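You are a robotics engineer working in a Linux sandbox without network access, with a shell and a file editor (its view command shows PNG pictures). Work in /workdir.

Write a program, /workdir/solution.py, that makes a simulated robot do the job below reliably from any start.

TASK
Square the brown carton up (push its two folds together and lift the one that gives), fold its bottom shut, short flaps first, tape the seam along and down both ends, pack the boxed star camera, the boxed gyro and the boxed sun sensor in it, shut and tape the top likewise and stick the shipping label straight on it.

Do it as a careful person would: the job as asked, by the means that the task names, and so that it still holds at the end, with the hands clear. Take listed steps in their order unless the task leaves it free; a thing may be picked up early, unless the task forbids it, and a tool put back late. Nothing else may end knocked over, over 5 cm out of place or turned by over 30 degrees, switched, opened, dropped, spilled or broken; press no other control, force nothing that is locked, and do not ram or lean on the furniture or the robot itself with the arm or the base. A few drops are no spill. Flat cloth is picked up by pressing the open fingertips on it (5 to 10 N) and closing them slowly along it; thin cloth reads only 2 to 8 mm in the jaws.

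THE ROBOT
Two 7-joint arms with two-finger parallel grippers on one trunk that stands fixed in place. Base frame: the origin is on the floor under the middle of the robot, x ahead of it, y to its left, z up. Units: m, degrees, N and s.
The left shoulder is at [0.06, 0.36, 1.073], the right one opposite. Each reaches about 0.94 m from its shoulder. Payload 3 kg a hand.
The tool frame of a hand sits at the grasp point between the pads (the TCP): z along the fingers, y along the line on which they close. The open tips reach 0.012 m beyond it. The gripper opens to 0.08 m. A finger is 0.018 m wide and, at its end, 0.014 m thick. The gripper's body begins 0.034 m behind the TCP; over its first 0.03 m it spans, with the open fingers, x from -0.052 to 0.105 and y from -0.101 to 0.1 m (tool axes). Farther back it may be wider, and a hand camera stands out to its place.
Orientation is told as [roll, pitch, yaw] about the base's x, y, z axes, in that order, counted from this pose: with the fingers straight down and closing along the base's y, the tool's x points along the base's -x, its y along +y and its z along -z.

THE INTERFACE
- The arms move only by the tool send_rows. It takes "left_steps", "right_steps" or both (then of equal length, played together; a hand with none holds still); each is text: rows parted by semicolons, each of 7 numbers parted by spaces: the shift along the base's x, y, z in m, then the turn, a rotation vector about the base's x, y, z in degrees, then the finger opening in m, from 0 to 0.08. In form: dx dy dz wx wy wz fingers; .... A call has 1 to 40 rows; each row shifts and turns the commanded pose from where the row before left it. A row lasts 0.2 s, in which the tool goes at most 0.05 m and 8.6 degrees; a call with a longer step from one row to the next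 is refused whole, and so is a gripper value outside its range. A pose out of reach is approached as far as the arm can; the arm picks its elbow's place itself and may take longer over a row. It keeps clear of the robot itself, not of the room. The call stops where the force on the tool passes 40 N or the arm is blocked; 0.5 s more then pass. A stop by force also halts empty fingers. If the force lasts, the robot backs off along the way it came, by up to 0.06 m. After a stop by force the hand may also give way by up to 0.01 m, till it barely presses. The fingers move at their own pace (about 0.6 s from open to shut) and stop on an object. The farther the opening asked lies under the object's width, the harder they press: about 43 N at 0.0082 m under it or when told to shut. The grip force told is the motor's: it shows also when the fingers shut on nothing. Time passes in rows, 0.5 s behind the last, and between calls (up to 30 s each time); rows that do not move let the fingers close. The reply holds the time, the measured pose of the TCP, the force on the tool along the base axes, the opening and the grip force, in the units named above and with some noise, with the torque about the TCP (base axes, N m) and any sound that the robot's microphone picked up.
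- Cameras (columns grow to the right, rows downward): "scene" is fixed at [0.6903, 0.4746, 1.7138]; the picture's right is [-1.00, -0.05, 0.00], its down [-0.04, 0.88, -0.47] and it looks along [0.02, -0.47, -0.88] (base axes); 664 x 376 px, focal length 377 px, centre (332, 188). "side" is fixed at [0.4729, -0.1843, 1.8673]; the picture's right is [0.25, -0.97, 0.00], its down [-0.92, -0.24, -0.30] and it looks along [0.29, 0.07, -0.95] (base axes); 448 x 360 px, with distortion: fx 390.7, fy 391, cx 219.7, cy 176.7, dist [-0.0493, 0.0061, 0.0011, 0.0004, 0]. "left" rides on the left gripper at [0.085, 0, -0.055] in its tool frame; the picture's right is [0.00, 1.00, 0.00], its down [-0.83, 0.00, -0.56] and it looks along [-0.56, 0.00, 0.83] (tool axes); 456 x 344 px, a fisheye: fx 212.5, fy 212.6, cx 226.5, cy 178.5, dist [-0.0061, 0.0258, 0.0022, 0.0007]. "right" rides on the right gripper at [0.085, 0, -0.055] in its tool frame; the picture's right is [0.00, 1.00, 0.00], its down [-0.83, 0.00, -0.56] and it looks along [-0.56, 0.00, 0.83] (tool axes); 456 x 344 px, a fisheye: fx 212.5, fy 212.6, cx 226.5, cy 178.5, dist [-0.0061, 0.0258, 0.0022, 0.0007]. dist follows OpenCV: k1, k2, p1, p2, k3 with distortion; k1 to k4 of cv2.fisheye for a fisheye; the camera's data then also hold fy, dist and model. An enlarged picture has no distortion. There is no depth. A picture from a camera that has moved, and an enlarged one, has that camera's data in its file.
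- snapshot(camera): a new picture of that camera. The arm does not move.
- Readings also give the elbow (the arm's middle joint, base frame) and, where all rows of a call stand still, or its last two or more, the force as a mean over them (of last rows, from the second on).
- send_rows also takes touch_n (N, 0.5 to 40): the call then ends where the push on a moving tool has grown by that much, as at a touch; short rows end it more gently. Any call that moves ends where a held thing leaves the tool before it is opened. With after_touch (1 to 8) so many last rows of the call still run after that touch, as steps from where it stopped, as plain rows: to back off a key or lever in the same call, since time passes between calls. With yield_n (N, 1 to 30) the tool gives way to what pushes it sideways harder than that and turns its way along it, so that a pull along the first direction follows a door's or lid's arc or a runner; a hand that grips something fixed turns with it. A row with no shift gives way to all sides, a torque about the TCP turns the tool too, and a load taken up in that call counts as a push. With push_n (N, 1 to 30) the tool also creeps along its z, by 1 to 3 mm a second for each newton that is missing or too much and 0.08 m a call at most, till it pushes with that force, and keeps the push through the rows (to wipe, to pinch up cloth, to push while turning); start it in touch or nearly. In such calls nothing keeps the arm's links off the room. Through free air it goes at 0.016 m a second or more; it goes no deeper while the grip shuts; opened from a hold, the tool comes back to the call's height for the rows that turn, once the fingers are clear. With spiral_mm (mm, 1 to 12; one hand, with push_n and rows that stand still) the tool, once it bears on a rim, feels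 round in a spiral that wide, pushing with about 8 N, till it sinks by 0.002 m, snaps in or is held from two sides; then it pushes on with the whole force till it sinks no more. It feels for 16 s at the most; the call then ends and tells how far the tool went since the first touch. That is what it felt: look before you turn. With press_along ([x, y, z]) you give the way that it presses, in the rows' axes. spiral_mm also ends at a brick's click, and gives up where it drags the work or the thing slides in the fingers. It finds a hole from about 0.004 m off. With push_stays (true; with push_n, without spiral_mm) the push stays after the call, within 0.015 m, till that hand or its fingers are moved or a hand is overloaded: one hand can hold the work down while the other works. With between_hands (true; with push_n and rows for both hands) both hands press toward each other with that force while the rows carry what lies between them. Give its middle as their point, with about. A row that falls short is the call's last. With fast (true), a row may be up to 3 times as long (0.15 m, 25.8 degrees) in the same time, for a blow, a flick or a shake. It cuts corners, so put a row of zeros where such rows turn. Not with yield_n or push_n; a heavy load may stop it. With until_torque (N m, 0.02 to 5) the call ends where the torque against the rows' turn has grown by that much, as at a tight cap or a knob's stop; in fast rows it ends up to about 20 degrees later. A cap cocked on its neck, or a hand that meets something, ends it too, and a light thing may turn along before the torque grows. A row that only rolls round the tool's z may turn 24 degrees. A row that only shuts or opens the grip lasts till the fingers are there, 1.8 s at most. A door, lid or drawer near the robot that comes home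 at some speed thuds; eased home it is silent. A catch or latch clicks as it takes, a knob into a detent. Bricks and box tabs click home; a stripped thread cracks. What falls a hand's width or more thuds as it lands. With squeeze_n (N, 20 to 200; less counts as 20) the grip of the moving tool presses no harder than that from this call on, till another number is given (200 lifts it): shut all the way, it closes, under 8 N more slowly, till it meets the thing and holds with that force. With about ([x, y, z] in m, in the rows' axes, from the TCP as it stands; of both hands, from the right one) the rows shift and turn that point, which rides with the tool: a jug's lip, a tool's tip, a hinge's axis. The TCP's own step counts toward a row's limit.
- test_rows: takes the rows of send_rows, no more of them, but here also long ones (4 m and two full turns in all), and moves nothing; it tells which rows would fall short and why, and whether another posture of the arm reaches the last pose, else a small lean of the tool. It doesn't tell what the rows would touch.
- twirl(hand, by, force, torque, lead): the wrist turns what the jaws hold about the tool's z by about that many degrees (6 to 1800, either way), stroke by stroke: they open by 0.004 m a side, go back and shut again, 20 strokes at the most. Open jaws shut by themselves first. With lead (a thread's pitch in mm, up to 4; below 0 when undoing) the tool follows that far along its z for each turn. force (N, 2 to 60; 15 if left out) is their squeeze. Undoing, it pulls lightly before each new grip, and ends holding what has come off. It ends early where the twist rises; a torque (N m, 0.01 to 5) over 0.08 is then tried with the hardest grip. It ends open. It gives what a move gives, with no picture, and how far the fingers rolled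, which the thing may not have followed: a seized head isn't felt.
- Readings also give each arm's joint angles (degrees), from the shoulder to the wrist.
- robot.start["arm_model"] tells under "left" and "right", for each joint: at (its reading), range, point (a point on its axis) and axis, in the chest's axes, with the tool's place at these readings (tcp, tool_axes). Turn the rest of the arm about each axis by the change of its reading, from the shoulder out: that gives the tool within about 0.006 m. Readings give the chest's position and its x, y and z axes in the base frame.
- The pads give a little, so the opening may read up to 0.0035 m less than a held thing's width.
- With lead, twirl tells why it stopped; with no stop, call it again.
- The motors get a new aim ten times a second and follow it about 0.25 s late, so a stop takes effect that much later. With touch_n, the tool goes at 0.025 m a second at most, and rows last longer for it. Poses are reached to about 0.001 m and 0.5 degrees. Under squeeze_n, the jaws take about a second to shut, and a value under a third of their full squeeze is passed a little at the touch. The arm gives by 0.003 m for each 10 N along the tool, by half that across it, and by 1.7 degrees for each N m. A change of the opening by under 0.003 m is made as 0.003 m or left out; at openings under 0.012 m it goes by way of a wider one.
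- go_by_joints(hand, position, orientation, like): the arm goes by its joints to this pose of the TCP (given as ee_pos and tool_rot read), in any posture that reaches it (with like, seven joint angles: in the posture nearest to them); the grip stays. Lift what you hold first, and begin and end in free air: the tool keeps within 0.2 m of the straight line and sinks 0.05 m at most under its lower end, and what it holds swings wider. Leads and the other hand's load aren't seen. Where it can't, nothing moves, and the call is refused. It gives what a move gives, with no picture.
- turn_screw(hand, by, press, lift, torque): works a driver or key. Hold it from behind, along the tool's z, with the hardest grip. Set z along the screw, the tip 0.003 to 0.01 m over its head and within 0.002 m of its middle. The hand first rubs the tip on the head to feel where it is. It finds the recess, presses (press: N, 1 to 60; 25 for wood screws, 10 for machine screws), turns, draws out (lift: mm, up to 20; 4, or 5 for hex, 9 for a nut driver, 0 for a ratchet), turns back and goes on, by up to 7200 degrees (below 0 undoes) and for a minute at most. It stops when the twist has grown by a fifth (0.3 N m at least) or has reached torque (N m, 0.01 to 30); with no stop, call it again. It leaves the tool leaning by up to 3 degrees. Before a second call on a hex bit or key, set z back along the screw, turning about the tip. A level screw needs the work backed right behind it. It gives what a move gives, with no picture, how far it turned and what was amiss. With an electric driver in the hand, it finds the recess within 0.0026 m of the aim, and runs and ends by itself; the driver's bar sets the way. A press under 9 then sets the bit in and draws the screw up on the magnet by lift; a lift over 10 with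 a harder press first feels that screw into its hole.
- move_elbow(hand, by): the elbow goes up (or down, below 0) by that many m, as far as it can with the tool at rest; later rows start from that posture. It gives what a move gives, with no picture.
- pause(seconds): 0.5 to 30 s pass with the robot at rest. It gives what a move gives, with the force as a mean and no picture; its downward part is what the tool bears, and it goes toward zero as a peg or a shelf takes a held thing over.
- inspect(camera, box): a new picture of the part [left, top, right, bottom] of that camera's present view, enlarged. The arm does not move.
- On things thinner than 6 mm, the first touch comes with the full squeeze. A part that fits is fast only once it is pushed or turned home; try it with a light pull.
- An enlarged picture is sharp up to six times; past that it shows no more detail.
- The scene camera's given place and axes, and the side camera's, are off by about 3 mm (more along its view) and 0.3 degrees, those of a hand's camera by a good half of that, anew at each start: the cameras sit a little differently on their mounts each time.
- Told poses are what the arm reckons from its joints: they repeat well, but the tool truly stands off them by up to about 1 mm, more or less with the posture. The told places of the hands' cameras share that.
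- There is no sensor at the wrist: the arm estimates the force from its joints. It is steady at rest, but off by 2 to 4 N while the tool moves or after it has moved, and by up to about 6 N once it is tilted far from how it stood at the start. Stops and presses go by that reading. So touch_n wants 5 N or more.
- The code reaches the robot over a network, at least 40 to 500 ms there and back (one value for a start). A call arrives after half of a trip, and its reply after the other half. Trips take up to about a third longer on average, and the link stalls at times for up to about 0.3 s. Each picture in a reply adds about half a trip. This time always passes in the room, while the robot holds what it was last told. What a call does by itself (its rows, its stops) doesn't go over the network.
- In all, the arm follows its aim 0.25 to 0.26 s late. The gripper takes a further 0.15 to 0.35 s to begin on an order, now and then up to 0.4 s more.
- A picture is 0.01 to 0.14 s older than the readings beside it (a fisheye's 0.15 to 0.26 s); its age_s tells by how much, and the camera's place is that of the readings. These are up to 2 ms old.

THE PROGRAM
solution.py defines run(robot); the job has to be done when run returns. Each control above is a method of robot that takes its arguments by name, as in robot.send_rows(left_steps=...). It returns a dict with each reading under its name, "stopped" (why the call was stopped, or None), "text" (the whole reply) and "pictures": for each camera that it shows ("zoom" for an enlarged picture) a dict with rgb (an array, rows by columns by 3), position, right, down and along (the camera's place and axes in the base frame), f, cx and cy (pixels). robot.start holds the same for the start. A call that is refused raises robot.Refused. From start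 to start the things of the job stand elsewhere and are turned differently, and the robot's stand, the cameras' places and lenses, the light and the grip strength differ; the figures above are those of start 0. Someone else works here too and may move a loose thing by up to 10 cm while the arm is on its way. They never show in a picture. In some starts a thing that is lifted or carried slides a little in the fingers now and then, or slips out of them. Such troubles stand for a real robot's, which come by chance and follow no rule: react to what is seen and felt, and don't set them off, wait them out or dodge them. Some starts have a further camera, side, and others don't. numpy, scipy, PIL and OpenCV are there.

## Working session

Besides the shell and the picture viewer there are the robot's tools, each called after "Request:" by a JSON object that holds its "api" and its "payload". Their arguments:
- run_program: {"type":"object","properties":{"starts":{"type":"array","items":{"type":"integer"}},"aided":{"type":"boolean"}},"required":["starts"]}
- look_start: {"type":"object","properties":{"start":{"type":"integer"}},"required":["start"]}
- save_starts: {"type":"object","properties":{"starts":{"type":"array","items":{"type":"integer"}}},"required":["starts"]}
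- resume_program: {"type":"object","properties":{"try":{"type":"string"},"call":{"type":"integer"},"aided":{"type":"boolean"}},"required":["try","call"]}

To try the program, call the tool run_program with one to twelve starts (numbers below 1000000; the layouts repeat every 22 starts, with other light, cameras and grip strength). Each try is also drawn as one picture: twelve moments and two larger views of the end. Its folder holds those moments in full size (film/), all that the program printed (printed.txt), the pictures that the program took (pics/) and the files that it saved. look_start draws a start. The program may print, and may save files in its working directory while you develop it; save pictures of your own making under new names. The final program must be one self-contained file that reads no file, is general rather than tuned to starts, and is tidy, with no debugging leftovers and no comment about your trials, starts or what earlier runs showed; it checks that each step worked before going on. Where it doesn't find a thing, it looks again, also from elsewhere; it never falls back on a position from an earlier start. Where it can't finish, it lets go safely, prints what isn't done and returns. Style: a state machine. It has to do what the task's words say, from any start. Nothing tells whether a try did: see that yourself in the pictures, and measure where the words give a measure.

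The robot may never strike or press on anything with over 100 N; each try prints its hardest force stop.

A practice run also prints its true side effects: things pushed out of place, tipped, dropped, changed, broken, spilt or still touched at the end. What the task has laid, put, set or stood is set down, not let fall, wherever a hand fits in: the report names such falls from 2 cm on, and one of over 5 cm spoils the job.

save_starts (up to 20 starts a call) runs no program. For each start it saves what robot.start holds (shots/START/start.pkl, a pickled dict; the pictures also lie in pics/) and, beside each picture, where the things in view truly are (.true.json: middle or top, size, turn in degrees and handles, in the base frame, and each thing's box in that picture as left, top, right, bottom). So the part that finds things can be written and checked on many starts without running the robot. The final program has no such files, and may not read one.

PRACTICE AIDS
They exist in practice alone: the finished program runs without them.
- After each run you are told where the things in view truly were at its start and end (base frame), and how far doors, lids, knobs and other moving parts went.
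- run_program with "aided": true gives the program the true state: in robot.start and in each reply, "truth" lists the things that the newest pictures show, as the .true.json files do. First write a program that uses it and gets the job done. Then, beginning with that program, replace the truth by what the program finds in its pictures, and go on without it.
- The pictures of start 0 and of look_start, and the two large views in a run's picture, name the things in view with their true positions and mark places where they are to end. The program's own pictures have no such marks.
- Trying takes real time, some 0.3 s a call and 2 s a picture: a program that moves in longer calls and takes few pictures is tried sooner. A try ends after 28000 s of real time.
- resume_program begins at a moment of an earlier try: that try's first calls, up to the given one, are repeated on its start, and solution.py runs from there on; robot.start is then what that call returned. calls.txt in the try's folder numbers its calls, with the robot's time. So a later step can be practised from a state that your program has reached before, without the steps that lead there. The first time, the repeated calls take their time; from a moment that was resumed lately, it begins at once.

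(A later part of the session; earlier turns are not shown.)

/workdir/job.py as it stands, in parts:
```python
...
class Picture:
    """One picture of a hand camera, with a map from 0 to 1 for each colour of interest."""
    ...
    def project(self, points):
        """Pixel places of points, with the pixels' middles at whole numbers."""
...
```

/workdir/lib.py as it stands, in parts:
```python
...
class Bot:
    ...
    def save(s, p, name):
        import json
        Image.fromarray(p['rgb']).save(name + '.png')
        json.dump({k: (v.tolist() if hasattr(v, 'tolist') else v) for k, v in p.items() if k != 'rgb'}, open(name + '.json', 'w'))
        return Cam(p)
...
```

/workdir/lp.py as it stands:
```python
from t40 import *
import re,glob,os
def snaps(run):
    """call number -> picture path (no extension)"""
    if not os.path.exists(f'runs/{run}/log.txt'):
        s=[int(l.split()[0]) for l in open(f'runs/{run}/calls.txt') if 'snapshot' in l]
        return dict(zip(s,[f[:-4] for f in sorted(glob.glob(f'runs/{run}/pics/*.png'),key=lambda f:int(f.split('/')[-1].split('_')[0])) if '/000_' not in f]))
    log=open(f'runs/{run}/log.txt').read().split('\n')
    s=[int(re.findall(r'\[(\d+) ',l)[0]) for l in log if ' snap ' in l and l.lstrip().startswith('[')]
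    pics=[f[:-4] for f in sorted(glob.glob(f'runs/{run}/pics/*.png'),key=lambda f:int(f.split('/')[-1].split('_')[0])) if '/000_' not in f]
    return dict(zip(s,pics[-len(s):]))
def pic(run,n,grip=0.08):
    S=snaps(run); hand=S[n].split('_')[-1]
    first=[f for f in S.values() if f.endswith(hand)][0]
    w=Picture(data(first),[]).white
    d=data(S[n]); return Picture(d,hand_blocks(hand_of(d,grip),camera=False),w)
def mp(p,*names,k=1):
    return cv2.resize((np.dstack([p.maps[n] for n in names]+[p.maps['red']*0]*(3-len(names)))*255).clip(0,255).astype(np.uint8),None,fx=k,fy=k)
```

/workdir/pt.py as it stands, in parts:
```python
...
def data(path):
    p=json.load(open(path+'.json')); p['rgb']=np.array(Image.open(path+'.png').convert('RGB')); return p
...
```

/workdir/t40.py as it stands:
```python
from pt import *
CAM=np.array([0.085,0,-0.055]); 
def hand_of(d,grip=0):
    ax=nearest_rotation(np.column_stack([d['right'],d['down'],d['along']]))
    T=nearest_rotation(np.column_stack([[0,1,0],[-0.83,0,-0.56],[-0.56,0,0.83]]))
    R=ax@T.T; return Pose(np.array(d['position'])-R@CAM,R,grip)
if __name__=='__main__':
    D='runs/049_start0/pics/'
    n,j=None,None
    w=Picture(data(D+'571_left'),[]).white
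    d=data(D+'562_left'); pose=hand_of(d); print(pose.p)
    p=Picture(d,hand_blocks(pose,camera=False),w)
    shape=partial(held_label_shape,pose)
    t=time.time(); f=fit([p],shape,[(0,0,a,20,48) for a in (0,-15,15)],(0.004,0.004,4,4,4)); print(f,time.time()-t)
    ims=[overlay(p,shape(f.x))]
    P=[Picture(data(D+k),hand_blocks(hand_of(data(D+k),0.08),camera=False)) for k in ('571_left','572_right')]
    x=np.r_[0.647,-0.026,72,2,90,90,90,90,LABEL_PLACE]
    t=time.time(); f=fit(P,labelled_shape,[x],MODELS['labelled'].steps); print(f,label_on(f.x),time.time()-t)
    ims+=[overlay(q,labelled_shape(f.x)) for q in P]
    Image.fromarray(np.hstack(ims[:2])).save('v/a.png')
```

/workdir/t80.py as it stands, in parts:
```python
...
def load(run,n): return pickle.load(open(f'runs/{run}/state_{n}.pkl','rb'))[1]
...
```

Request:
{"api": "run_program", "payload": {"starts": [221,226,227,231,235,237,238,239,240,241,222,230]}}

```text
start 221: the program ran to its end; ended at 852 s after 377 calls; force stops 0; side effects: none; picture: runs/077_start221/film.png
truly, at the start (base frame, m): boxed star camera middle [0.732, -0.48, 0.761], turned -41.0 degrees; brown carton inside top [0.681, 0.136, 0.818], turned -103.0 degrees; boxed gyro middle [0.604, 0.357, 0.76], turned 165.0 degrees; boxed sun sensor middle [0.915, 0.281, 0.756], turned 58.0 degrees; shipping label middle [0.782, 0.42, 0.815], turned -92.0 degrees; brown carton back bottom flap middle [0.603, 0.0, 0.751], turned to 0.0 degrees (shut 90.0, open 0.0); brown carton back wall middle [0.69, -0.021, 0.751], turned to 178.0 degrees (shut 90.0, open 0.0); brown carton left bottom flap middle [0.65, 0.179, 0.748], turned to 0.0 degrees (shut 90.0, open 0.0); brown carton front bottom flap middle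 [0.638, 0.146, 0.742], turned to 0.0 degrees (shut 90.0, open 0.0); red tape gun middle [0.697, -0.212, 0.769], turned 4.0 degrees; brown carton back top flap middle [0.776, -0.041, 0.751], turned to 0.0 degrees (shut 90.0, open 0.0); brown carton left wall middle [0.733, 0.159, 0.748], turned to 2.0 degrees (shut 90.0, open 0.0); label feeder middle [0.808, 0.42, 0.777], turned -92.0 degrees; brown carton left top flap middle [0.815, 0.14, 0.748], turned to 0.0 degrees (shut 90.0, open 0.0); brown carton front top flap middle [0.811, 0.105, 0.742], turned to 0.0 degrees (shut 90.0, open 0.0)
truly, at the end (base frame, m): brown carton middle [0.63, -0.075, 0.792], turned 162.0 degrees; boxed star camera middle [0.655, 0.017, 0.804], turned 73.0 degrees; brown carton inside top [0.654, -0.002, 0.748], turned 162.0 degrees; boxed gyro middle [0.66, 0.036, 0.763], turned -108.0 degrees; boxed sun sensor middle [0.64, -0.03, 0.761], turned -17.0 degrees; shipping label middle [0.632, -0.023, 0.845], turned -109.0 degrees; label feeder middle [0.808, 0.42, 0.777], turned -92.0 degrees; red tape gun middle [0.697, -0.212, 0.769], turned 5.0 degrees
truly, parts that move: brown carton back bottom flap turns from 90 (shut) to 0 (open) degrees: 0 at the start, 0 to 90.3 on the way, 90 at the end; brown carton back wall turns from 90 (shut) to 0 (open) degrees: 178 at the start, 46.1 to 178 on the way, 92.6 at the end; brown carton left bottom flap turns from 90 (shut) to 0 (open) degrees: 0 at the start, 0 to 153.1 on the way, 89.7 at the end; brown carton front bottom flap turns from 90 (shut) to 0 (open) degrees: 0 at the start, -1.6 to 90.3 on the way, 90 at the end; brown carton back top flap turns from 90 (shut) to 0 (open) degrees: 0 at the start, -62.7 to 90.4 on the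 way, 90.2 at the end; brown carton left wall turns from 90 (shut) to 0 (open) degrees: 2 at the start, 2 to 133.9 on the way, 87.4 at the end; brown carton left top flap turns from 90 (shut) to 0 (open) degrees: 0 at the start, 0 to 157 on the way, 92 at the end; brown carton front top flap turns from 90 (shut) to 0 (open) degrees: 0 at the start, -63.5 to 90.4 on the way, 90.3 at the end
last state finish t=852
pack: stopped in row 7 (left hand): the held thing left the tool; the commanded pose is now the measured one
LABEL [ 0.6515  0.0019 71.375   5.7188 90.     90.     90.1875 90.     -0.0278  0.01    0.2812] truth:

start 226: the program ran to its end; ended at 692 s after 355 calls; force stops 0; side effects: none; picture: runs/077_start226/film.png
truly, at the start (base frame, m): brown carton middle [0.737, 0.115, 0.742], turned -90.0 degrees; boxed star camera middle [0.68, -0.398, 0.761], turned 142.0 degrees; brown carton inside top [0.692, 0.115, 0.818], turned -90.0 degrees; boxed gyro middle [0.656, 0.356, 0.76], turned -163.0 degrees; boxed sun sensor middle [0.916, 0.161, 0.756], turned 80.0 degrees; shipping label middle [0.792, 0.43, 0.815], turned -90.0 degrees; brown carton right bottom flap middle [0.652, -0.07, 0.744], turned to -0.0 degrees (shut 90.0, open 0.0); brown carton back bottom flap middle [0.648, -0.035, 0.751], turned to 0.0 degrees (shut 90.0, open 0.0); brown carton back wall middle [0.737, -0.035, 0.751], turned to 178.0 degrees (shut 90.0, open 0.0); red tape gun middle [0.751, -0.248, 0.769], turned 5.0 degrees; brown carton front bottom flap middle [0.648, 0.115, 0.742], turned to 0.0 degrees (shut 90.0, open 0.0); brown carton left bottom flap middle [0.652, 0.15, 0.748], turned to 0.0 degrees (shut 90.0, open 0.0); brown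 carton back top flap middle [0.826, -0.035, 0.751], turned to 0.0 degrees (shut 90.0, open 0.0); label feeder middle [0.818, 0.43, 0.777], turned -90.0 degrees; brown carton left wall middle [0.737, 0.15, 0.748], turned to 2.0 degrees (shut 90.0, open 0.0)
truly, at the end (base frame, m): brown carton middle [0.626, -0.093, 0.792], turned 161.0 degrees; boxed star camera middle [0.655, -0.002, 0.804], turned -109.0 degrees; brown carton inside top [0.651, -0.021, 0.748], turned 161.0 degrees; boxed gyro middle [0.661, 0.016, 0.763], turned -109.0 degrees; boxed sun sensor middle [0.639, -0.049, 0.761], turned 161.0 degrees; shipping label middle [0.631, -0.042, 0.845], turned -110.0 degrees; label feeder middle [0.818, 0.43, 0.777], turned -90.0 degrees; red tape gun middle [0.751, -0.249, 0.769], turned 5.0 degrees
truly, parts that move: brown carton right bottom flap turns from 90 (shut) to 0 (open) degrees: -0 at the start, -0 to 155 on the way, 89.7 at the end; brown carton back bottom flap turns from 90 (shut) to 0 (open) degrees: 0 at the start, 0 to 90.3 on the way, 90 at the end; brown carton back wall turns from 90 (shut) to 0 (open) degrees: 178 at the start, 46.1 to 178 on the way, 92.6 at the end; brown carton front bottom flap turns from 90 (shut) to 0 (open) degrees: 0 at the start, -0.9 to 90.4 on the way, 90 at the end; brown carton left bottom flap turns from 90 (shut) to 0 (open) degrees: 0 at the start, 0 to 158.7 on the way, 89.7 at the end; brown carton back top flap turns from 90 (shut) to 0 (open) degrees: 0 at the start, -62.9 to 90.4 on the way, 90.2 at the end; brown carton left wall turns from 90 (shut) to 0 (open) degrees: 2 at the start, 2 to 133.9 on the way, 87.4 at the end; brown carton left top flap turns from 90 (shut) to 0 (open) degrees: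 0 at the start, 0 to 155.7 on the way, 90.9 at the end
last state finish t=692
LABEL [ 0.6493 -0.0194 70.0625  4.7812 90.     90.     90.1875 89.25   -0.0277  0.008  -0.1875] truth:

start 227: the program ran to its end; ended at 663 s after 350 calls; force stops 0; side effects: none; picture: runs/077_start227/film.png
truly, at the start (base frame, m): boxed star camera middle [0.712, -0.475, 0.761], turned -122.0 degrees; brown carton inside top [0.67, 0.09, 0.818], turned -110.0 degrees; boxed gyro middle [0.719, 0.429, 0.76], turned -85.0 degrees; boxed sun sensor middle [0.717, 0.262, 0.756], turned 105.0 degrees; shipping label middle [0.846, 0.463, 0.815], turned -110.0 degrees; brown carton right bottom flap middle [0.569, -0.07, 0.744], turned to -0.0 degrees (shut 90.0, open 0.0); brown carton back wall middle [0.661, -0.066, 0.751], turned to 178.0 degrees (shut 90.0, open 0.0); brown carton back bottom flap middle [0.577, -0.036, 0.751], turned to 0.0 degrees (shut 90.0, open 0.0); brown carton back top flap middle [0.744, -0.096, 0.751], turned to 0.0 degrees (shut 90.0, open 0.0); brown carton left bottom flap middle [0.644, 0.137, 0.748], turned to 0.0 degrees (shut 90.0, open 0.0); red tape gun middle [0.8, -0.242, 0.769], turned 27.0 degrees; brown carton front bottom flap middle [0.629, 0.105, 0.742], turned to 0.0 degrees (shut 90.0, open 0.0); brown carton left wall middle [0.724, 0.108, 0.748], turned to 2.0 degrees (shut 90.0, open 0.0); brown carton front top flap middle [0.796, 0.045, 0.742], turned to 0.0 degrees (shut 90.0, open 0.0); brown carton left top flap middle [0.804, 0.079, 0.748], turned to 0.0 degrees (shut 90.0, open 0.0); label feeder middle [0.87, 0.454, 0.777], turned -110.0 degrees
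truly, at the end (base frame, m): brown carton middle [0.631, -0.102, 0.792], turned 163.0 degrees; boxed star camera middle [0.656, -0.007, 0.804], turned -106.0 degrees; brown carton inside top [0.653, -0.028, 0.748], turned 163.0 degrees; boxed gyro middle [0.659, 0.009, 0.763], turned 74.0 degrees; boxed sun sensor middle [0.641, -0.057, 0.761], turned 165.0 degrees; shipping label middle [0.628, -0.051, 0.845], turned -107.0 degrees; brown carton front top flap middle [0.642, -0.065, 0.843], turned to 90.3 degrees (shut 90.0, open 0.0)
truly, parts that move: brown carton right bottom flap turns from 90 (shut) to 0 (open) degrees: -0 at the start, -0 to 152.4 on the way, 89.8 at the end; brown carton back wall turns from 90 (shut) to 0 (open) degrees: 178 at the start, 45.7 to 178 on the way, 92.6 at the end; brown carton back bottom flap turns from 90 (shut) to 0 (open) degrees: 0 at the start, 0 to 90.3 on the way, 90 at the end; brown carton back top flap turns from 90 (shut) to 0 (open) degrees: 0 at the start, -63.5 to 90.4 on the way, 90.2 at the end; brown carton left bottom flap turns from 90 (shut) to 0 (open) degrees: 0 at the start, 0 to 161.2 on the way, 90.8 at the end; brown carton front bottom flap turns from 90 (shut) to 0 (open) degrees: 0 at the start, -2.7 to 90.3 on the way, 90 at the end; brown carton left wall turns from 90 (shut) to 0 (open) degrees: 2 at the start, 2 to 134.3 on the way, 87.4 at the end; brown carton front top flap turns from 90 (shut) to 0 (open) degrees: 0 at the start, -63.6 to 90.3 on the way, 90.3 at the end
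last state finish t=663
make_room: the fingers missed the gyro
LABEL [ 0.6505 -0.0271 73.1875  4.1875 90.     90.     90.     90.     -0.033   0.0148  0.0938] truth:

start 231: the program ran to its end; ended at 779 s after 407 calls; force stops 0; side effects: none; picture: runs/077_start231/film.png
truly, at the start (base frame, m): brown carton middle [0.737, 0.115, 0.742], turned -90.0 degrees; boxed star camera middle [0.705, -0.443, 0.761], turned 97.0 degrees; brown carton inside top [0.692, 0.115, 0.818], turned -90.0 degrees; boxed gyro middle [0.738, 0.281, 0.76], turned -35.0 degrees; boxed sun sensor middle [0.914, 0.247, 0.756], turned -46.0 degrees; shipping label middle [0.792, 0.43, 0.815], turned -90.0 degrees; red tape gun middle [0.751, -0.248, 0.769], turned 5.0 degrees; brown carton back bottom flap middle [0.648, -0.035, 0.751], turned to 0.0 degrees (shut 90.0, open 0.0); brown carton back wall middle [0.737, -0.035, 0.751], turned to 178.0 degrees (shut 90.0, open 0.0); label feeder middle [0.818, 0.43, 0.777], turned -90.0 degrees; brown carton left bottom flap middle [0.652, 0.15, 0.748], turned to 0.0 degrees (shut 90.0, open 0.0); brown carton back top flap middle [0.826, -0.035, 0.751], turned to 0.0 degrees (shut 90.0, open 0.0); brown carton front bottom flap middle [0.648, 0.115, 0.742], turned to 0.0 degrees (shut 90.0, open 0.0); brown carton left wall middle [0.737, 0.15, 0.748], turned to 2.0 degrees (shut 90.0, open 0.0)
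truly, at the end (base frame, m): brown carton middle [0.627, -0.094, 0.792], turned 161.0 degrees; boxed star camera middle [0.656, 0.005, 0.804], turned -108.0 degrees; brown carton inside top [0.652, -0.021, 0.748], turned 161.0 degrees; boxed gyro middle [0.661, 0.015, 0.763], turned 71.0 degrees; boxed sun sensor middle [0.633, -0.043, 0.761], turned 163.0 degrees; shipping label middle [0.633, -0.045, 0.845], turned -110.0 degrees; label feeder middle [0.791, 0.417, 0.777], turned -112.0 degrees; red tape gun middle [0.752, -0.248, 0.769], turned 5.0 degrees
truly, parts that move: brown carton back bottom flap turns from 90 (shut) to 0 (open) degrees: 0 at the start, 0 to 90.3 on the way, 90 at the end; brown carton back wall turns from 90 (shut) to 0 (open) degrees: 178 at the start, 46.6 to 178 on the way, 92.6 at the end; brown carton left bottom flap turns from 90 (shut) to 0 (open) degrees: 0 at the start, 0 to 156.6 on the way, 89.7 at the end; brown carton back top flap turns from 90 (shut) to 0 (open) degrees: 0 at the start, -63.3 to 90.3 on the way, 90.2 at the end; brown carton front bottom flap turns from 90 (shut) to 0 (open) degrees: 0 at the start, -1.8 to 90.3 on the way, 90 at the end; brown carton left wall turns from 90 (shut) to 0 (open) degrees: 2 at the start, 2 to 133.4 on the way, 87.4 at the end; brown carton left top flap turns from 90 (shut) to 0 (open) degrees: 0 at the start, 0 to 154.6 on the way, 90.3 at the end; brown carton front top flap turns from 90 (shut) to 0 (open) degrees: 0 at the start, -62.9 to 90.3 on the way, 90.3 at the end
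last state finish t=778
make_room: the fingers missed the sun sensor
LABEL [ 0.6515 -0.0176 70.9375  4.4375 90.     90.     90.     88.5    -0.0316  0.008  -0.75  ] truth:

start 235: the program ran to its end; ended at 707 s after 354 calls; force stops 0; side effects: none; picture: runs/077_start235/film.png
truly, at the start (base frame, m): boxed star camera middle [0.784, -0.506, 0.761], turned 131.0 degrees; brown carton inside top [0.687, 0.063, 0.818], turned -108.0 degrees; boxed gyro middle [0.647, 0.274, 0.76], turned 144.0 degrees; boxed sun sensor middle [0.849, 0.261, 0.756], turned -127.0 degrees; shipping label middle [0.839, 0.415, 0.815], turned -76.0 degrees; brown carton back bottom flap middle [0.6, -0.066, 0.751], turned to 0.0 degrees (shut 90.0, open 0.0); brown carton back wall middle [0.685, -0.093, 0.751], turned to 178.0 degrees (shut 90.0, open 0.0); brown carton front bottom flap middle [0.645, 0.077, 0.742], turned to 0.0 degrees (shut 90.0, open 0.0); brown carton back top flap middle [0.77, -0.12, 0.751], turned to 0.0 degrees (shut 90.0, open 0.0); brown carton left bottom flap middle [0.66, 0.109, 0.748], turned to 0.0 degrees (shut 90.0, open 0.0); brown carton left wall middle [0.741, 0.083, 0.748], turned to 2.0 degrees (shut 90.0, open 0.0); brown carton front top flap middle [0.815, 0.023, 0.742], turned to 0.0 degrees (shut 90.0, open 0.0); brown carton left top flap middle [0.822, 0.058, 0.748], turned to 0.0 degrees (shut 90.0, open 0.0)
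truly, at the end (base frame, m): brown carton middle [0.63, -0.103, 0.792], turned 162.0 degrees; boxed star camera middle [0.657, -0.009, 0.804], turned 73.0 degrees; brown carton inside top [0.653, -0.03, 0.748], turned 162.0 degrees; boxed gyro middle [0.659, 0.007, 0.763], turned -108.0 degrees; boxed sun sensor middle [0.64, -0.059, 0.761], turned -16.0 degrees; shipping label middle [0.634, -0.054, 0.845], turned -107.0 degrees; brown carton front top flap middle [0.641, -0.067, 0.843], turned to 90.3 degrees (shut 90.0, open 0.0)
truly, parts that move: brown carton back bottom flap turns from 90 (shut) to 0 (open) degrees: 0 at the start, 0 to 90.3 on the way, 90 at the end; brown carton back wall turns from 90 (shut) to 0 (open) degrees: 178 at the start, 46.2 to 178 on the way, 92.6 at the end; brown carton front bottom flap turns from 90 (shut) to 0 (open) degrees: 0 at the start, -2.7 to 90.3 on the way, 90 at the end; brown carton back top flap turns from 90 (shut) to 0 (open) degrees: 0 at the start, -63.6 to 90.4 on the way, 90.2 at the end; brown carton left bottom flap turns from 90 (shut) to 0 (open) degrees: 0 at the start, 0 to 157.2 on the way, 89.7 at the end; brown carton left wall turns from 90 (shut) to 0 (open) degrees: 2 at the start, 2 to 133.8 on the way, 87.4 at the end; brown carton front top flap turns from 90 (shut) to 0 (open) degrees: 0 at the start, -63.1 to 90.3 on the way, 90.3 at the end; brown carton left top flap turns from 90 (shut) to 0 (open) degrees: 0 at the start, 0 to 154.8 on the way, 90.5 at the end
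last state finish t=707
LABEL [ 0.6505 -0.0275 72.8125  4.9375 90.     90.     90.     88.125  -0.0303  0.0067  0.1875] truth:

start 237: the program ran to its end; ended at 700 s after 370 calls; force stops 0; side effects: none; picture: runs/077_start237/film.png
truly, at the start (base frame, m): boxed star camera middle [0.639, -0.566, 0.761], turned 137.0 degrees; brown carton inside top [0.645, -0.1, 0.818], turned -107.0 degrees; boxed gyro middle [0.923, -0.138, 0.76], turned 120.0 degrees; boxed sun sensor middle [0.75, 0.145, 0.756], turned -110.0 degrees; shipping label middle [0.907, 0.2, 0.815], turned -102.0 degrees; brown carton back bottom flap middle [0.559, -0.231, 0.751], turned to 0.0 degrees (shut 90.0, open 0.0); brown carton back wall middle [0.643, -0.257, 0.751], turned to 178.0 degrees (shut 90.0, open 0.0); brown carton back top flap middle [0.728, -0.283, 0.751], turned to 0.0 degrees (shut 90.0, open 0.0); brown carton front bottom flap middle [0.603, -0.087, 0.742], turned to 0.0 degrees (shut 90.0, open 0.0); brown carton left bottom flap middle [0.617, -0.055, 0.748], turned to 0.0 degrees (shut 90.0, open 0.0); brown carton left wall middle [0.698, -0.08, 0.748], turned to 2.0 degrees (shut 90.0, open 0.0); brown carton front top flap middle [0.773, -0.14, 0.742], turned to 0.0 degrees (shut 90.0, open 0.0); brown carton left top flap middle [0.779, -0.105, 0.748], turned to 0.0 degrees (shut 90.0, open 0.0); red tape gun middle [0.873, -0.464, 0.769], turned -2.0 degrees
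truly, at the end (base frame, m): brown carton middle [0.628, -0.104, 0.792], turned 162.0 degrees; boxed star camera middle [0.656, -0.009, 0.804], turned -108.0 degrees; brown carton inside top [0.653, -0.032, 0.748], turned 162.0 degrees; boxed gyro middle [0.662, 0.005, 0.763], turned 71.0 degrees; boxed sun sensor middle [0.641, -0.057, 0.761], turned 161.0 degrees; shipping label middle [0.633, -0.053, 0.845], turned -108.0 degrees; brown carton front top flap middle [0.64, -0.068, 0.843], turned to 90.3 degrees (shut 90.0, open 0.0)
truly, parts that move: brown carton back bottom flap turns from 90 (shut) to 0 (open) degrees: 0 at the start, 0 to 90.4 on the way, 90 at the end; brown carton back wall turns from 90 (shut) to 0 (open) degrees: 178 at the start, 46.8 to 178 on the way, 92.6 at the end; brown carton back top flap turns from 90 (shut) to 0 (open) degrees: 0 at the start, -64.8 to 90.4 on the way, 90.3 at the end; brown carton front bottom flap turns from 90 (shut) to 0 (open) degrees: 0 at the start, -2.4 to 90.4 on the way, 90 at the end; brown carton left bottom flap turns from 90 (shut) to 0 (open) degrees: 0 at the start, 0 to 158.3 on the way, 89.7 at the end; brown carton left wall turns from 90 (shut) to 0 (open) degrees: 2 at the start, 2 to 133.2 on the way, 87.4 at the end; brown carton front top flap turns from 90 (shut) to 0 (open) degrees: 0 at the start, -63.7 to 90.4 on the way, 90.3 at the end; brown carton left top flap turns from 90 (shut) to 0 (open) degrees: 0 at the start, 0 to 155.8 on the way, 90.9 at the end
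last state finish t=700
spread_flaps: a long flap has sprung back
LABEL [ 0.6505 -0.0304 71.75    4.9062 90.     90.     90.     90.     -0.0297  0.01    0.    ] truth:

start 238: the program ran to its end; ended at 761 s after 376 calls; force stops 0; side effects: none; picture: runs/077_start238/film.png
truly, at the start (base frame, m): brown carton middle [0.701, 0.12, 0.742], turned -77.0 degrees; boxed star camera middle [0.795, -0.445, 0.761], turned -33.0 degrees; brown carton inside top [0.657, 0.11, 0.818], turned -77.0 degrees; boxed gyro middle [0.668, 0.391, 0.76], turned -5.0 degrees; boxed sun sensor middle [0.806, 0.333, 0.756], turned 155.0 degrees; shipping label middle [0.915, 0.408, 0.815], turned -100.0 degrees; red tape gun middle [0.737, -0.272, 0.769], turned 4.0 degrees; brown carton back bottom flap middle [0.647, -0.046, 0.751], turned to 0.0 degrees (shut 90.0, open 0.0); brown carton back wall middle [0.734, -0.027, 0.751], turned to 178.0 degrees (shut 90.0, open 0.0); brown carton back top flap middle [0.82, -0.007, 0.751], turned to 0.0 degrees (shut 90.0, open 0.0); brown carton front bottom flap middle [0.614, 0.1, 0.742], turned to 0.0 degrees (shut 90.0, open 0.0); brown carton left bottom flap middle [0.61, 0.135, 0.748], turned to 0.0 degrees (shut 90.0, open 0.0); brown carton left wall middle [0.693, 0.154, 0.748], turned to 2.0 degrees (shut 90.0, open 0.0); brown carton front top flap middle [0.787, 0.139, 0.742], turned to 0.0 degrees (shut 90.0, open 0.0); brown carton left top flap middle [0.776, 0.173, 0.748], turned to 0.0 degrees (shut 90.0, open 0.0)
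truly, at the end (base frame, m): brown carton middle [0.629, -0.104, 0.792], turned 163.0 degrees; boxed star camera middle [0.655, -0.008, 0.804], turned 73.0 degrees; brown carton inside top [0.651, -0.031, 0.748], turned 163.0 degrees; boxed gyro middle [0.659, 0.006, 0.763], turned 72.0 degrees; boxed sun sensor middle [0.638, -0.06, 0.761], turned -18.0 degrees; shipping label middle [0.63, -0.056, 0.845], turned -106.0 degrees; red tape gun middle [0.737, -0.271, 0.769], turned 5.0 degrees; brown carton front top flap middle [0.64, -0.067, 0.843], turned to 90.3 degrees (shut 90.0, open 0.0)
truly, parts that move: brown carton back bottom flap turns from 90 (shut) to 0 (open) degrees: 0 at the start, 0 to 90.3 on the way, 90 at the end; brown carton back wall turns from 90 (shut) to 0 (open) degrees: 178 at the start, 46.5 to 178 on the way, 92.6 at the end; brown carton back top flap turns from 90 (shut) to 0 (open) degrees: 0 at the start, -64.2 to 90.4 on the way, 90.2 at the end; brown carton front bottom flap turns from 90 (shut) to 0 (open) degrees: 0 at the start, -4.1 to 90.3 on the way, 90 at the end; brown carton left bottom flap turns from 90 (shut) to 0 (open) degrees: 0 at the start, 0 to 161.4 on the way, 91.1 at the end; brown carton left wall turns from 90 (shut) to 0 (open) degrees: 2 at the start, 2 to 133.6 on the way, 87.4 at the end; brown carton front top flap turns from 90 (shut) to 0 (open) degrees: 0 at the start, -62.9 to 90.4 on the way, 90.3 at the end; brown carton left top flap turns from 90 (shut) to 0 (open) degrees: 0 at the start, 0 to 157.7 on the way, 92.2 at the end
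last state finish t=761
pack: stopped in row 4 (right hand): the held thing left the tool; the commanded pose is now the measured one
LABEL [ 0.6486 -0.0291 73.3125  5.4062 90.     90.     90.     89.8125 -0.0325  0.0106  0.6562] truth:

start 239: the program ran to its end; ended at 1149 s after 503 calls; force stops 1, the hardest at 40 N; side effects: none; picture: runs/077_start239/film.png
truly, at the start (base frame, m): boxed star camera middle [0.909, -0.531, 0.761], turned -16.0 degrees; brown carton inside top [0.671, 0.002, 0.818], turned -101.0 degrees; boxed gyro middle [0.71, 0.211, 0.76], turned 39.0 degrees; boxed sun sensor middle [0.863, 0.158, 0.756], turned 69.0 degrees; shipping label middle [0.832, 0.331, 0.815], turned -122.0 degrees; brown carton back bottom flap middle [0.598, -0.136, 0.751], turned to 0.0 degrees (shut 90.0, open 0.0); brown carton back wall middle [0.685, -0.154, 0.751], turned to 178.0 degrees (shut 90.0, open 0.0); red tape gun middle [0.743, -0.358, 0.769], turned -4.0 degrees; brown carton back top flap middle [0.772, -0.171, 0.751], turned to 0.0 degrees (shut 90.0, open 0.0); brown carton front bottom flap middle [0.627, 0.011, 0.742], turned to 0.0 degrees (shut 90.0, open 0.0); brown carton left bottom flap middle [0.638, 0.045, 0.748], turned to 0.0 degrees (shut 90.0, open 0.0); label feeder middle [0.854, 0.317, 0.777], turned -122.0 degrees; brown carton left wall middle [0.722, 0.028, 0.748], turned to 2.0 degrees (shut 90.0, open 0.0); brown carton front top flap middle [0.802, -0.024, 0.742], turned to 0.0 degrees (shut 90.0, open 0.0); brown carton left top flap middle [0.805, 0.011, 0.748], turned to 0.0 degrees (shut 90.0, open 0.0)
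truly, at the end (base frame, m): brown carton middle [0.625, -0.102, 0.792], turned 160.0 degrees; boxed star camera middle [0.654, -0.009, 0.804], turned -110.0 degrees; brown carton inside top [0.651, -0.03, 0.748], turned 160.0 degrees; boxed gyro middle [0.66, 0.006, 0.763], turned 70.0 degrees; boxed sun sensor middle [0.636, -0.062, 0.761], turned 160.0 degrees; shipping label middle [0.625, -0.054, 0.845], turned -110.0 degrees; red tape gun middle [0.741, -0.355, 0.769], turned -3.0 degrees; brown carton front top flap middle [0.638, -0.067, 0.843], turned to 90.3 degrees (shut 90.0, open 0.0)
truly, parts that move: brown carton back bottom flap turns from 90 (shut) to 0 (open) degrees: 0 at the start, 0 to 90.3 on the way, 90 at the end; brown carton back wall turns from 90 (shut) to 0 (open) degrees: 178 at the start, 47 to 178 on the way, 92.6 at the end; brown carton back top flap turns from 90 (shut) to 0 (open) degrees: 0 at the start, -63.4 to 90.4 on the way, 90.2 at the end; brown carton front bottom flap turns from 90 (shut) to 0 (open) degrees: 0 at the start, -1.7 to 90.3 on the way, 90 at the end; brown carton left bottom flap turns from 90 (shut) to 0 (open) degrees: 0 at the start, 0 to 150.8 on the way, 89.7 at the end; brown carton left wall turns from 90 (shut) to 0 (open) degrees: 2 at the start, 2 to 133 on the way, 87.4 at the end; brown carton front top flap turns from 90 (shut) to 0 (open) degrees: 0 at the start, -63.5 to 90.4 on the way, 90.3 at the end; brown carton left top flap turns from 90 (shut) to 0 (open) degrees: 0 at the start, 0 to 157.3 on the way, 92.3 at the end
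last state finish t=1149
pack: stopped in row 5 (right hand): the held thing left the tool; the commanded pose is now the measured one
pack: stopped in row 6 (right hand): the held thing left the tool; the commanded pose is now the measured one
tape: stopped in row 10 (right hand): the held thing left the tool; the commanded pose is now the measured one
LABEL [ 0.6478 -0.029  69.3125  4.2812 90.     90.     90.375  91.3125 -0.0333  0.0139  0.0938] truth:

start 240: the program ran to its end; ended at 961 s after 420 calls; force stops 0; side effects: none; picture: runs/077_start240/film.png
truly, at the start (base frame, m): boxed star camera middle [0.797, -0.469, 0.761], turned 158.0 degrees; brown carton inside top [0.674, 0.109, 0.818], turned -111.0 degrees; boxed gyro middle [0.934, 0.234, 0.76], turned 169.0 degrees; boxed sun sensor middle [0.782, 0.29, 0.756], turned -126.0 degrees; shipping label middle [0.668, 0.449, 0.815], turned -81.0 degrees; brown carton right bottom flap middle [0.57, -0.048, 0.744], turned to -0.0 degrees (shut 90.0, open 0.0); brown carton back bottom flap middle [0.579, -0.014, 0.751], turned to 0.0 degrees (shut 90.0, open 0.0); brown carton back wall middle [0.662, -0.046, 0.751], turned to 178.0 degrees (shut 90.0, open 0.0); brown carton back top flap middle [0.744, -0.079, 0.751], turned to 0.0 degrees (shut 90.0, open 0.0); red tape gun middle [0.771, -0.213, 0.769], turned 12.0 degrees; label feeder middle [0.693, 0.454, 0.777], turned -81.0 degrees; brown carton front bottom flap middle [0.633, 0.125, 0.742], turned to 0.0 degrees (shut 90.0, open 0.0); brown carton left bottom flap middle [0.649, 0.157, 0.748], turned to 0.0 degrees (shut 90.0, open 0.0); brown carton left wall middle [0.729, 0.126, 0.748], turned to 2.0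 degrees (shut 90.0, open 0.0); brown carton front top flap middle [0.799, 0.061, 0.742], turned to 0.0 degrees (shut 90.0, open 0.0)
truly, at the end (base frame, m): brown carton middle [0.624, -0.059, 0.792], turned 160.0 degrees; boxed star camera middle [0.653, 0.032, 0.804], turned 71.0 degrees; brown carton inside top [0.65, 0.013, 0.748], turned 160.0 degrees; boxed gyro middle [0.658, 0.049, 0.763], turned -110.0 degrees; boxed sun sensor middle [0.636, -0.018, 0.761], turned 160.0 degrees; shipping label middle [0.627, -0.009, 0.845], turned -111.0 degrees; label feeder middle [0.693, 0.454, 0.777], turned -81.0 degrees
truly, parts that move: brown carton right bottom flap turns from 90 (shut) to 0 (open) degrees: -0 at the start, -0 to 159.1 on the way, 89.7 at the end; brown carton back bottom flap turns from 90 (shut) to 0 (open) degrees: 0 at the start, 0 to 90.4 on the way, 90 at the end; brown carton back wall turns from 90 (shut) to 0 (open) degrees: 178 at the start, 45.6 to 178 on the way, 92.5 at the end; brown carton back top flap turns from 90 (shut) to 0 (open) degrees: 0 at the start, -63.4 to 90.4 on the way, 90.2 at the end; brown carton front bottom flap turns from 90 (shut) to 0 (open) degrees: 0 at the start, -3.2 to 90.3 on the way, 90 at the end; brown carton left bottom flap turns from 90 (shut) to 0 (open) degrees: 0 at the start, 0 to 154.1 on the way, 89.7 at the end; brown carton left wall turns from 90 (shut) to 0 (open) degrees: 2 at the start, 2 to 134.4 on the way, 87.5 at the end; brown carton front top flap turns from 90 (shut) to 0 (open) degrees: 0 at the start, -62.5 to 90.4 on the way, 90.3 at the end
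last state finish t=961
pack: the fingers missed the gyro
tape: the tape gun has slid in the fingers
LABEL [ 0.6471  0.0135 68.5625  4.9375 90.     90.     90.625  89.875  -0.03    0.01    0.4688] truth:

start 241: the program ran to its end; ended at 720 s after 358 calls; force stops 0; side effects: none; picture: runs/077_start241/film.png
truly, at the start (base frame, m): brown carton middle [0.691, 0.072, 0.742], turned -103.0 degrees; boxed star camera middle [0.773, -0.475, 0.761], turned -121.0 degrees; brown carton inside top [0.648, 0.082, 0.818], turned -103.0 degrees; boxed gyro middle [0.749, 0.282, 0.76], turned 125.0 degrees; boxed sun sensor middle [0.912, 0.249, 0.756], turned -151.0 degrees; shipping label middle [0.709, 0.427, 0.815], turned -106.0 degrees; brown carton back bottom flap middle [0.571, -0.054, 0.751], turned to 0.0 degrees (shut 90.0, open 0.0); brown carton left bottom flap middle [0.616, 0.125, 0.748], turned to 0.0 degrees (shut 90.0, open 0.0); label feeder middle [0.734, 0.42, 0.777], turned -106.0 degrees; brown carton back wall middle [0.658, -0.074, 0.751], turned to 178.0 degrees (shut 90.0, open 0.0); brown carton front bottom flap middle [0.605, 0.092, 0.742], turned to 0.0 degrees (shut 90.0, open 0.0); brown carton left wall middle [0.699, 0.106, 0.748], turned to 2.0 degrees (shut 90.0, open 0.0); brown carton back top flap middle [0.745, -0.094, 0.751], turned to 0.0 degrees (shut 90.0, open 0.0); brown carton left top flap middle [0.782, 0.087, 0.748], turned to 0.0 degrees (shut 90.0, open 0.0); red tape gun middle [0.801, -0.225, 0.769], turned 20.0 degrees
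truly, at the end (base frame, m): brown carton middle [0.633, -0.092, 0.792], turned 163.0 degrees; boxed star camera middle [0.656, 0.001, 0.804], turned -107.0 degrees; brown carton inside top [0.655, -0.019, 0.748], turned 163.0 degrees; boxed gyro middle [0.662, 0.018, 0.763], turned 73.0 degrees; boxed sun sensor middle [0.643, -0.049, 0.761], turned 163.0 degrees; shipping label middle [0.637, -0.04, 0.845], turned -108.0 degrees; label feeder middle [0.733, 0.42, 0.777], turned -106.0 degrees
truly, parts that move: brown carton back bottom flap turns from 90 (shut) to 0 (open) degrees: 0 at the start, 0 to 90.3 on the way, 90 at the end; brown carton left bottom flap turns from 90 (shut) to 0 (open) degrees: 0 at the start, 0 to 150.4 on the way, 89.7 at the end; brown carton back wall turns from 90 (shut) to 0 (open) degrees: 178 at the start, 45.6 to 178 on the way, 92.6 at the end; brown carton front bottom flap turns from 90 (shut) to 0 (open) degrees: 0 at the start, -3.2 to 90.3 on the way, 90 at the end; brown carton left wall turns from 90 (shut) to 0 (open) degrees: 2 at the start, 2 to 134.5 on the way, 87.4 at the end; brown carton back top flap turns from 90 (shut) to 0 (open) degrees: 0 at the start, -64.1 to 90.3 on the way, 90.2 at the end; brown carton left top flap turns from 90 (shut) to 0 (open) degrees: 0 at the start, 0 to 157.4 on the way, 91.9 at the end; brown carton front top flap turns from 90 (shut) to 0 (open) degrees: 0 at the start, -64.1 to 90.4 on the way, 90.3 at the end
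last state finish t=720
LABEL [ 0.6558 -0.0165 72.5     4.2188 90.     90.     90.     89.625  -0.0291  0.0094  0.6562] truth:

start 222: the program ran to its end; ended at 693 s after 370 calls; force stops 0; side effects: none; picture: runs/077_start222/film.png
truly, at the start (base frame, m): brown carton middle [0.687, 0.111, 0.742], turned -78.0 degrees; boxed star camera middle [0.775, -0.424, 0.761], turned 36.0 degrees; brown carton inside top [0.643, 0.101, 0.818], turned -78.0 degrees; boxed gyro middle [0.666, 0.379, 0.76], turned -25.0 degrees; boxed sun sensor middle [0.777, 0.29, 0.756], turned 9.0 degrees; shipping label middle [0.899, 0.391, 0.815], turned -64.0 degrees; brown carton back bottom flap middle [0.631, -0.055, 0.751], turned to 0.0 degrees (shut 90.0, open 0.0); brown carton front bottom flap middle [0.6, 0.092, 0.742], turned to 0.0 degrees (shut 90.0, open 0.0); brown carton left bottom flap middle [0.596, 0.127, 0.748], turned to 0.0 degrees (shut 90.0, open 0.0); brown carton back wall middle [0.718, -0.036, 0.751], turned to 178.0 degrees (shut 90.0, open 0.0); brown carton left wall middle [0.679, 0.145, 0.748], turned to 2.0 degrees (shut 90.0, open 0.0); brown carton back top flap middle [0.804, -0.018, 0.751], turned to 0.0 degrees (shut 90.0, open 0.0); red tape gun middle [0.764, -0.261, 0.769], turned 8.0 degrees; brown carton front top flap middle [0.773, 0.129, 0.742], turned to 0.0 degrees (shut 90.0, open 0.0); brown carton left top flap middle [0.762, 0.162, 0.748], turned to 0.0 degrees (shut 90.0, open 0.0)
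truly, at the end (base frame, m): brown carton middle [0.629, -0.103, 0.792], turned 162.0 degrees; boxed star camera middle [0.654, -0.01, 0.804], turned 73.0 degrees; brown carton inside top [0.653, -0.03, 0.748], turned 162.0 degrees; boxed gyro middle [0.658, 0.007, 0.763], turned 73.0 degrees; boxed sun sensor middle [0.639, -0.059, 0.761], turned 163.0 degrees; shipping label middle [0.631, -0.053, 0.845], turned -108.0 degrees; red tape gun middle [0.765, -0.261, 0.769], turned 8.0 degrees; brown carton front top flap middle [0.641, -0.067, 0.843], turned to 90.3 degrees (shut 90.0, open 0.0)
truly, parts that move: brown carton back bottom flap turns from 90 (shut) to 0 (open) degrees: 0 at the start, 0 to 90.3 on the way, 90 at the end; brown carton front bottom flap turns from 90 (shut) to 0 (open) degrees: 0 at the start, -2.6 to 90.4 on the way, 90 at the end; brown carton left bottom flap turns from 90 (shut) to 0 (open) degrees: 0 at the start, 0 to 158.4 on the way, 89.7 at the end; brown carton back wall turns from 90 (shut) to 0 (open) degrees: 178 at the start, 46.2 to 178 on the way, 92.6 at the end; brown carton left wall turns from 90 (shut) to 0 (open) degrees: 2 at the start, 2 to 133.8 on the way, 87.4 at the end; brown carton back top flap turns from 90 (shut) to 0 (open) degrees: 0 at the start, -63.4 to 90.4 on the way, 90.2 at the end; brown carton front top flap turns from 90 (shut) to 0 (open) degrees: 0 at the start, -64.4 to 90.3 on the way, 90.3 at the end; brown carton left top flap turns from 90 (shut) to 0 (open) degrees: 0 at the start, 0 to 154 on the way, 90 at the end
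last state finish t=693
pack: the fingers have met something on their way to the gyro
LABEL [ 0.6507 -0.0267 71.4375  5.5625 90.     90.     90.0625 90.0625 -0.0311  0.0091  0.6562] truth:

start 230: the program ran to its end; ended at 815 s after 371 calls; force stops 0; side effects: none; picture: runs/077_start230/film.png
truly, at the start (base frame, m): brown carton middle [0.737, 0.115, 0.742], turned -90.0 degrees; boxed star camera middle [0.798, -0.413, 0.761], turned 58.0 degrees; brown carton inside top [0.692, 0.115, 0.818], turned -90.0 degrees; boxed gyro middle [0.618, 0.314, 0.76], turned 36.0 degrees; boxed sun sensor middle [0.726, 0.311, 0.756], turned -169.0 degrees; shipping label middle [0.92, 0.433, 0.815], turned -112.0 degrees; brown carton back bottom flap middle [0.648, -0.035, 0.751], turned to 0.0 degrees (shut 90.0, open 0.0); brown carton back wall middle [0.737, -0.035, 0.751], turned to 178.0 degrees (shut 90.0, open 0.0); red tape gun middle [0.777, -0.212, 0.769], turned 5.0 degrees; brown carton left bottom flap middle [0.652, 0.15, 0.748], turned to 0.0 degrees (shut 90.0, open 0.0); brown carton front bottom flap middle [0.648, 0.115, 0.742], turned to 0.0 degrees (shut 90.0, open 0.0); brown carton back top flap middle [0.826, -0.035, 0.751], turned to 0.0 degrees (shut 90.0, open 0.0)
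truly, at the end (base frame, m): brown carton middle [0.626, -0.065, 0.792], turned 161.0 degrees; boxed star camera middle [0.655, 0.027, 0.804], turned 71.0 degrees; brown carton inside top [0.651, 0.008, 0.748], turned 161.0 degrees; boxed gyro middle [0.66, 0.044, 0.763], turned 72.0 degrees; boxed sun sensor middle [0.64, -0.021, 0.759], turned -17.0 degrees; shipping label middle [0.633, -0.015, 0.845], turned -112.0 degrees
truly, parts that move: brown carton back bottom flap turns from 90 (shut) to 0 (open) degrees: 0 at the start, 0 to 90.3 on the way, 90 at the end; brown carton back wall turns from 90 (shut) to 0 (open) degrees: 178 at the start, 46.7 to 178 on the way, 92.5 at the end; brown carton left bottom flap turns from 90 (shut) to 0 (open) degrees: 0 at the start, 0 to 157.1 on the way, 89.7 at the end; brown carton front bottom flap turns from 90 (shut) to 0 (open) degrees: 0 at the start, -2.1 to 90.4 on the way, 90 at the end; brown carton back top flap turns from 90 (shut) to 0 (open) degrees: 0 at the start, -63.2 to 90.4 on the way, 90.2 at the end; brown carton left wall turns from 90 (shut) to 0 (open) degrees: 2 at the start, 2 to 133.3 on the way, 87.5 at the end; brown carton left top flap turns from 90 (shut) to 0 (open) degrees: 0 at the start, 0 to 157.5 on the way, 92.2 at the end; brown carton front top flap turns from 90 (shut) to 0 (open) degrees: 0 at the start, -62.4 to 90.4 on the way, 90.3 at the end
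last state finish t=814
LABEL [ 0.6492  0.0091 70.25    4.5938 90.     90.     90.1875 89.625  -0.0295  0.0069 -2.0625] truth:
```

```bash
cd /workdir; for s in 221 226 227 231 235 237 238 239 240 241 222 230; do echo "$s: $(grep shares runs/077_start$s/log.txt | tr -d '\n') $(grep -o 'g0.02[0-9]*/[0-9]*' runs/077_start$s/log.txt | cut -d/ -f2 | sort -n | tail -1)N  $(grep -c 'STATE tape' runs/077_start$s/log.txt) tapings $(grep 'limit' runs/077_start$s/log.txt | cut -c1-150)"; done; cat > t82.py <<'E'
from lp import *
# montage of the tape checks: end views of bottom and top, and the last view
runs=sys.argv[1:]
rows=[]
for run in runs:
    S=snaps(run); ims=[]
    log=open(f'runs/{run}/log.txt').read()
    calls=[int(c) for c in re.findall(r'STATE check_tape call (\d+)',log)]
    import devjob
    for c in calls[:1]+calls[-1:]:
        j=pickle.load(open(f'runs/{run}/state_{c}.pkl','rb'))[1]; top=j.rim(SHUT)[0]
        for k in [k for k in S if k>c][:2]:
            p=Picture(data(S[k]),[],vec(128,128,128)); u,v=p.project(top-UP*0.02).astype(int)
            im=cv2.copyMakeBorder(np.array(Image.open(S[k]+'.png').convert('RGB')),200,200,200,200,0)[v+200-90:v+200+90,u+200-110:u+200+110]
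            ims.append(im)
    k=max(S); p=Picture(data(S[k]),[],vec(128,128,128)); u,v=p.project(top).astype(int)
    ims.append(cv2.resize(np.array(Image.open(S[k]+'.png').convert('RGB'))[v-54:v+54,u-66:u+66],(220,180),interpolation=cv2.INTER_CUBIC))
    row=np.hstack(ims).copy(); cv2.putText(row,run[4:],(3,16),0,0.55,(255,0,0),2); rows.append(row)
Image.fromarray(np.vstack(rows[:6])).save('v/a.png')
if rows[6:]: Image.fromarray(np.vstack(rows[6:])).save('v/b.png')
E
python3 t82.py $(cd runs; ls -d 077*)
```

```text
221:     shares [1. 1. 1.]    shares [1. 1. 1.] 33N  2 tapings 
226:     shares [1. 1. 1.]    shares [1. 1. 1.] 44N  2 tapings 
227:     shares [1. 1. 1.]    shares [1. 1. 1.] 40N  2 tapings 
231:     shares [1. 1. 1.]    shares [1. 1. 1.] 34N  2 tapings 
235:     shares [1. 1. 1.]    shares [1. 1. 1.] 22N  2 tapings 
237:     shares [1. 1. 1.]    shares [1. 1. 1.] 41N  2 tapings 
238:     shares [1. 1. 1.]    shares [1. 1. 1.] 35N  2 tapings 
239:     shares [1. 1. 1.]    shares [1. 1. 1.] 25N  3 tapings  TEXT stopped in row 5 (left hand): the force on the tool passed its limit at 40 N (the readings are from after the stop); the commanded pose is now t
240:     shares [1. 1. 1.]    shares [1. 1. 1.] 23N  3 tapings 
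241:     shares [1. 1. 1.]    shares [1. 1. 1.] 43N  2 tapings 
222:     shares [1. 1. 1.]    shares [1. 1. 1.] 32N  2 tapings 
230:     shares [1. 1. 1.]    shares [1. 1. 1.] 24N  2 tapings 
```

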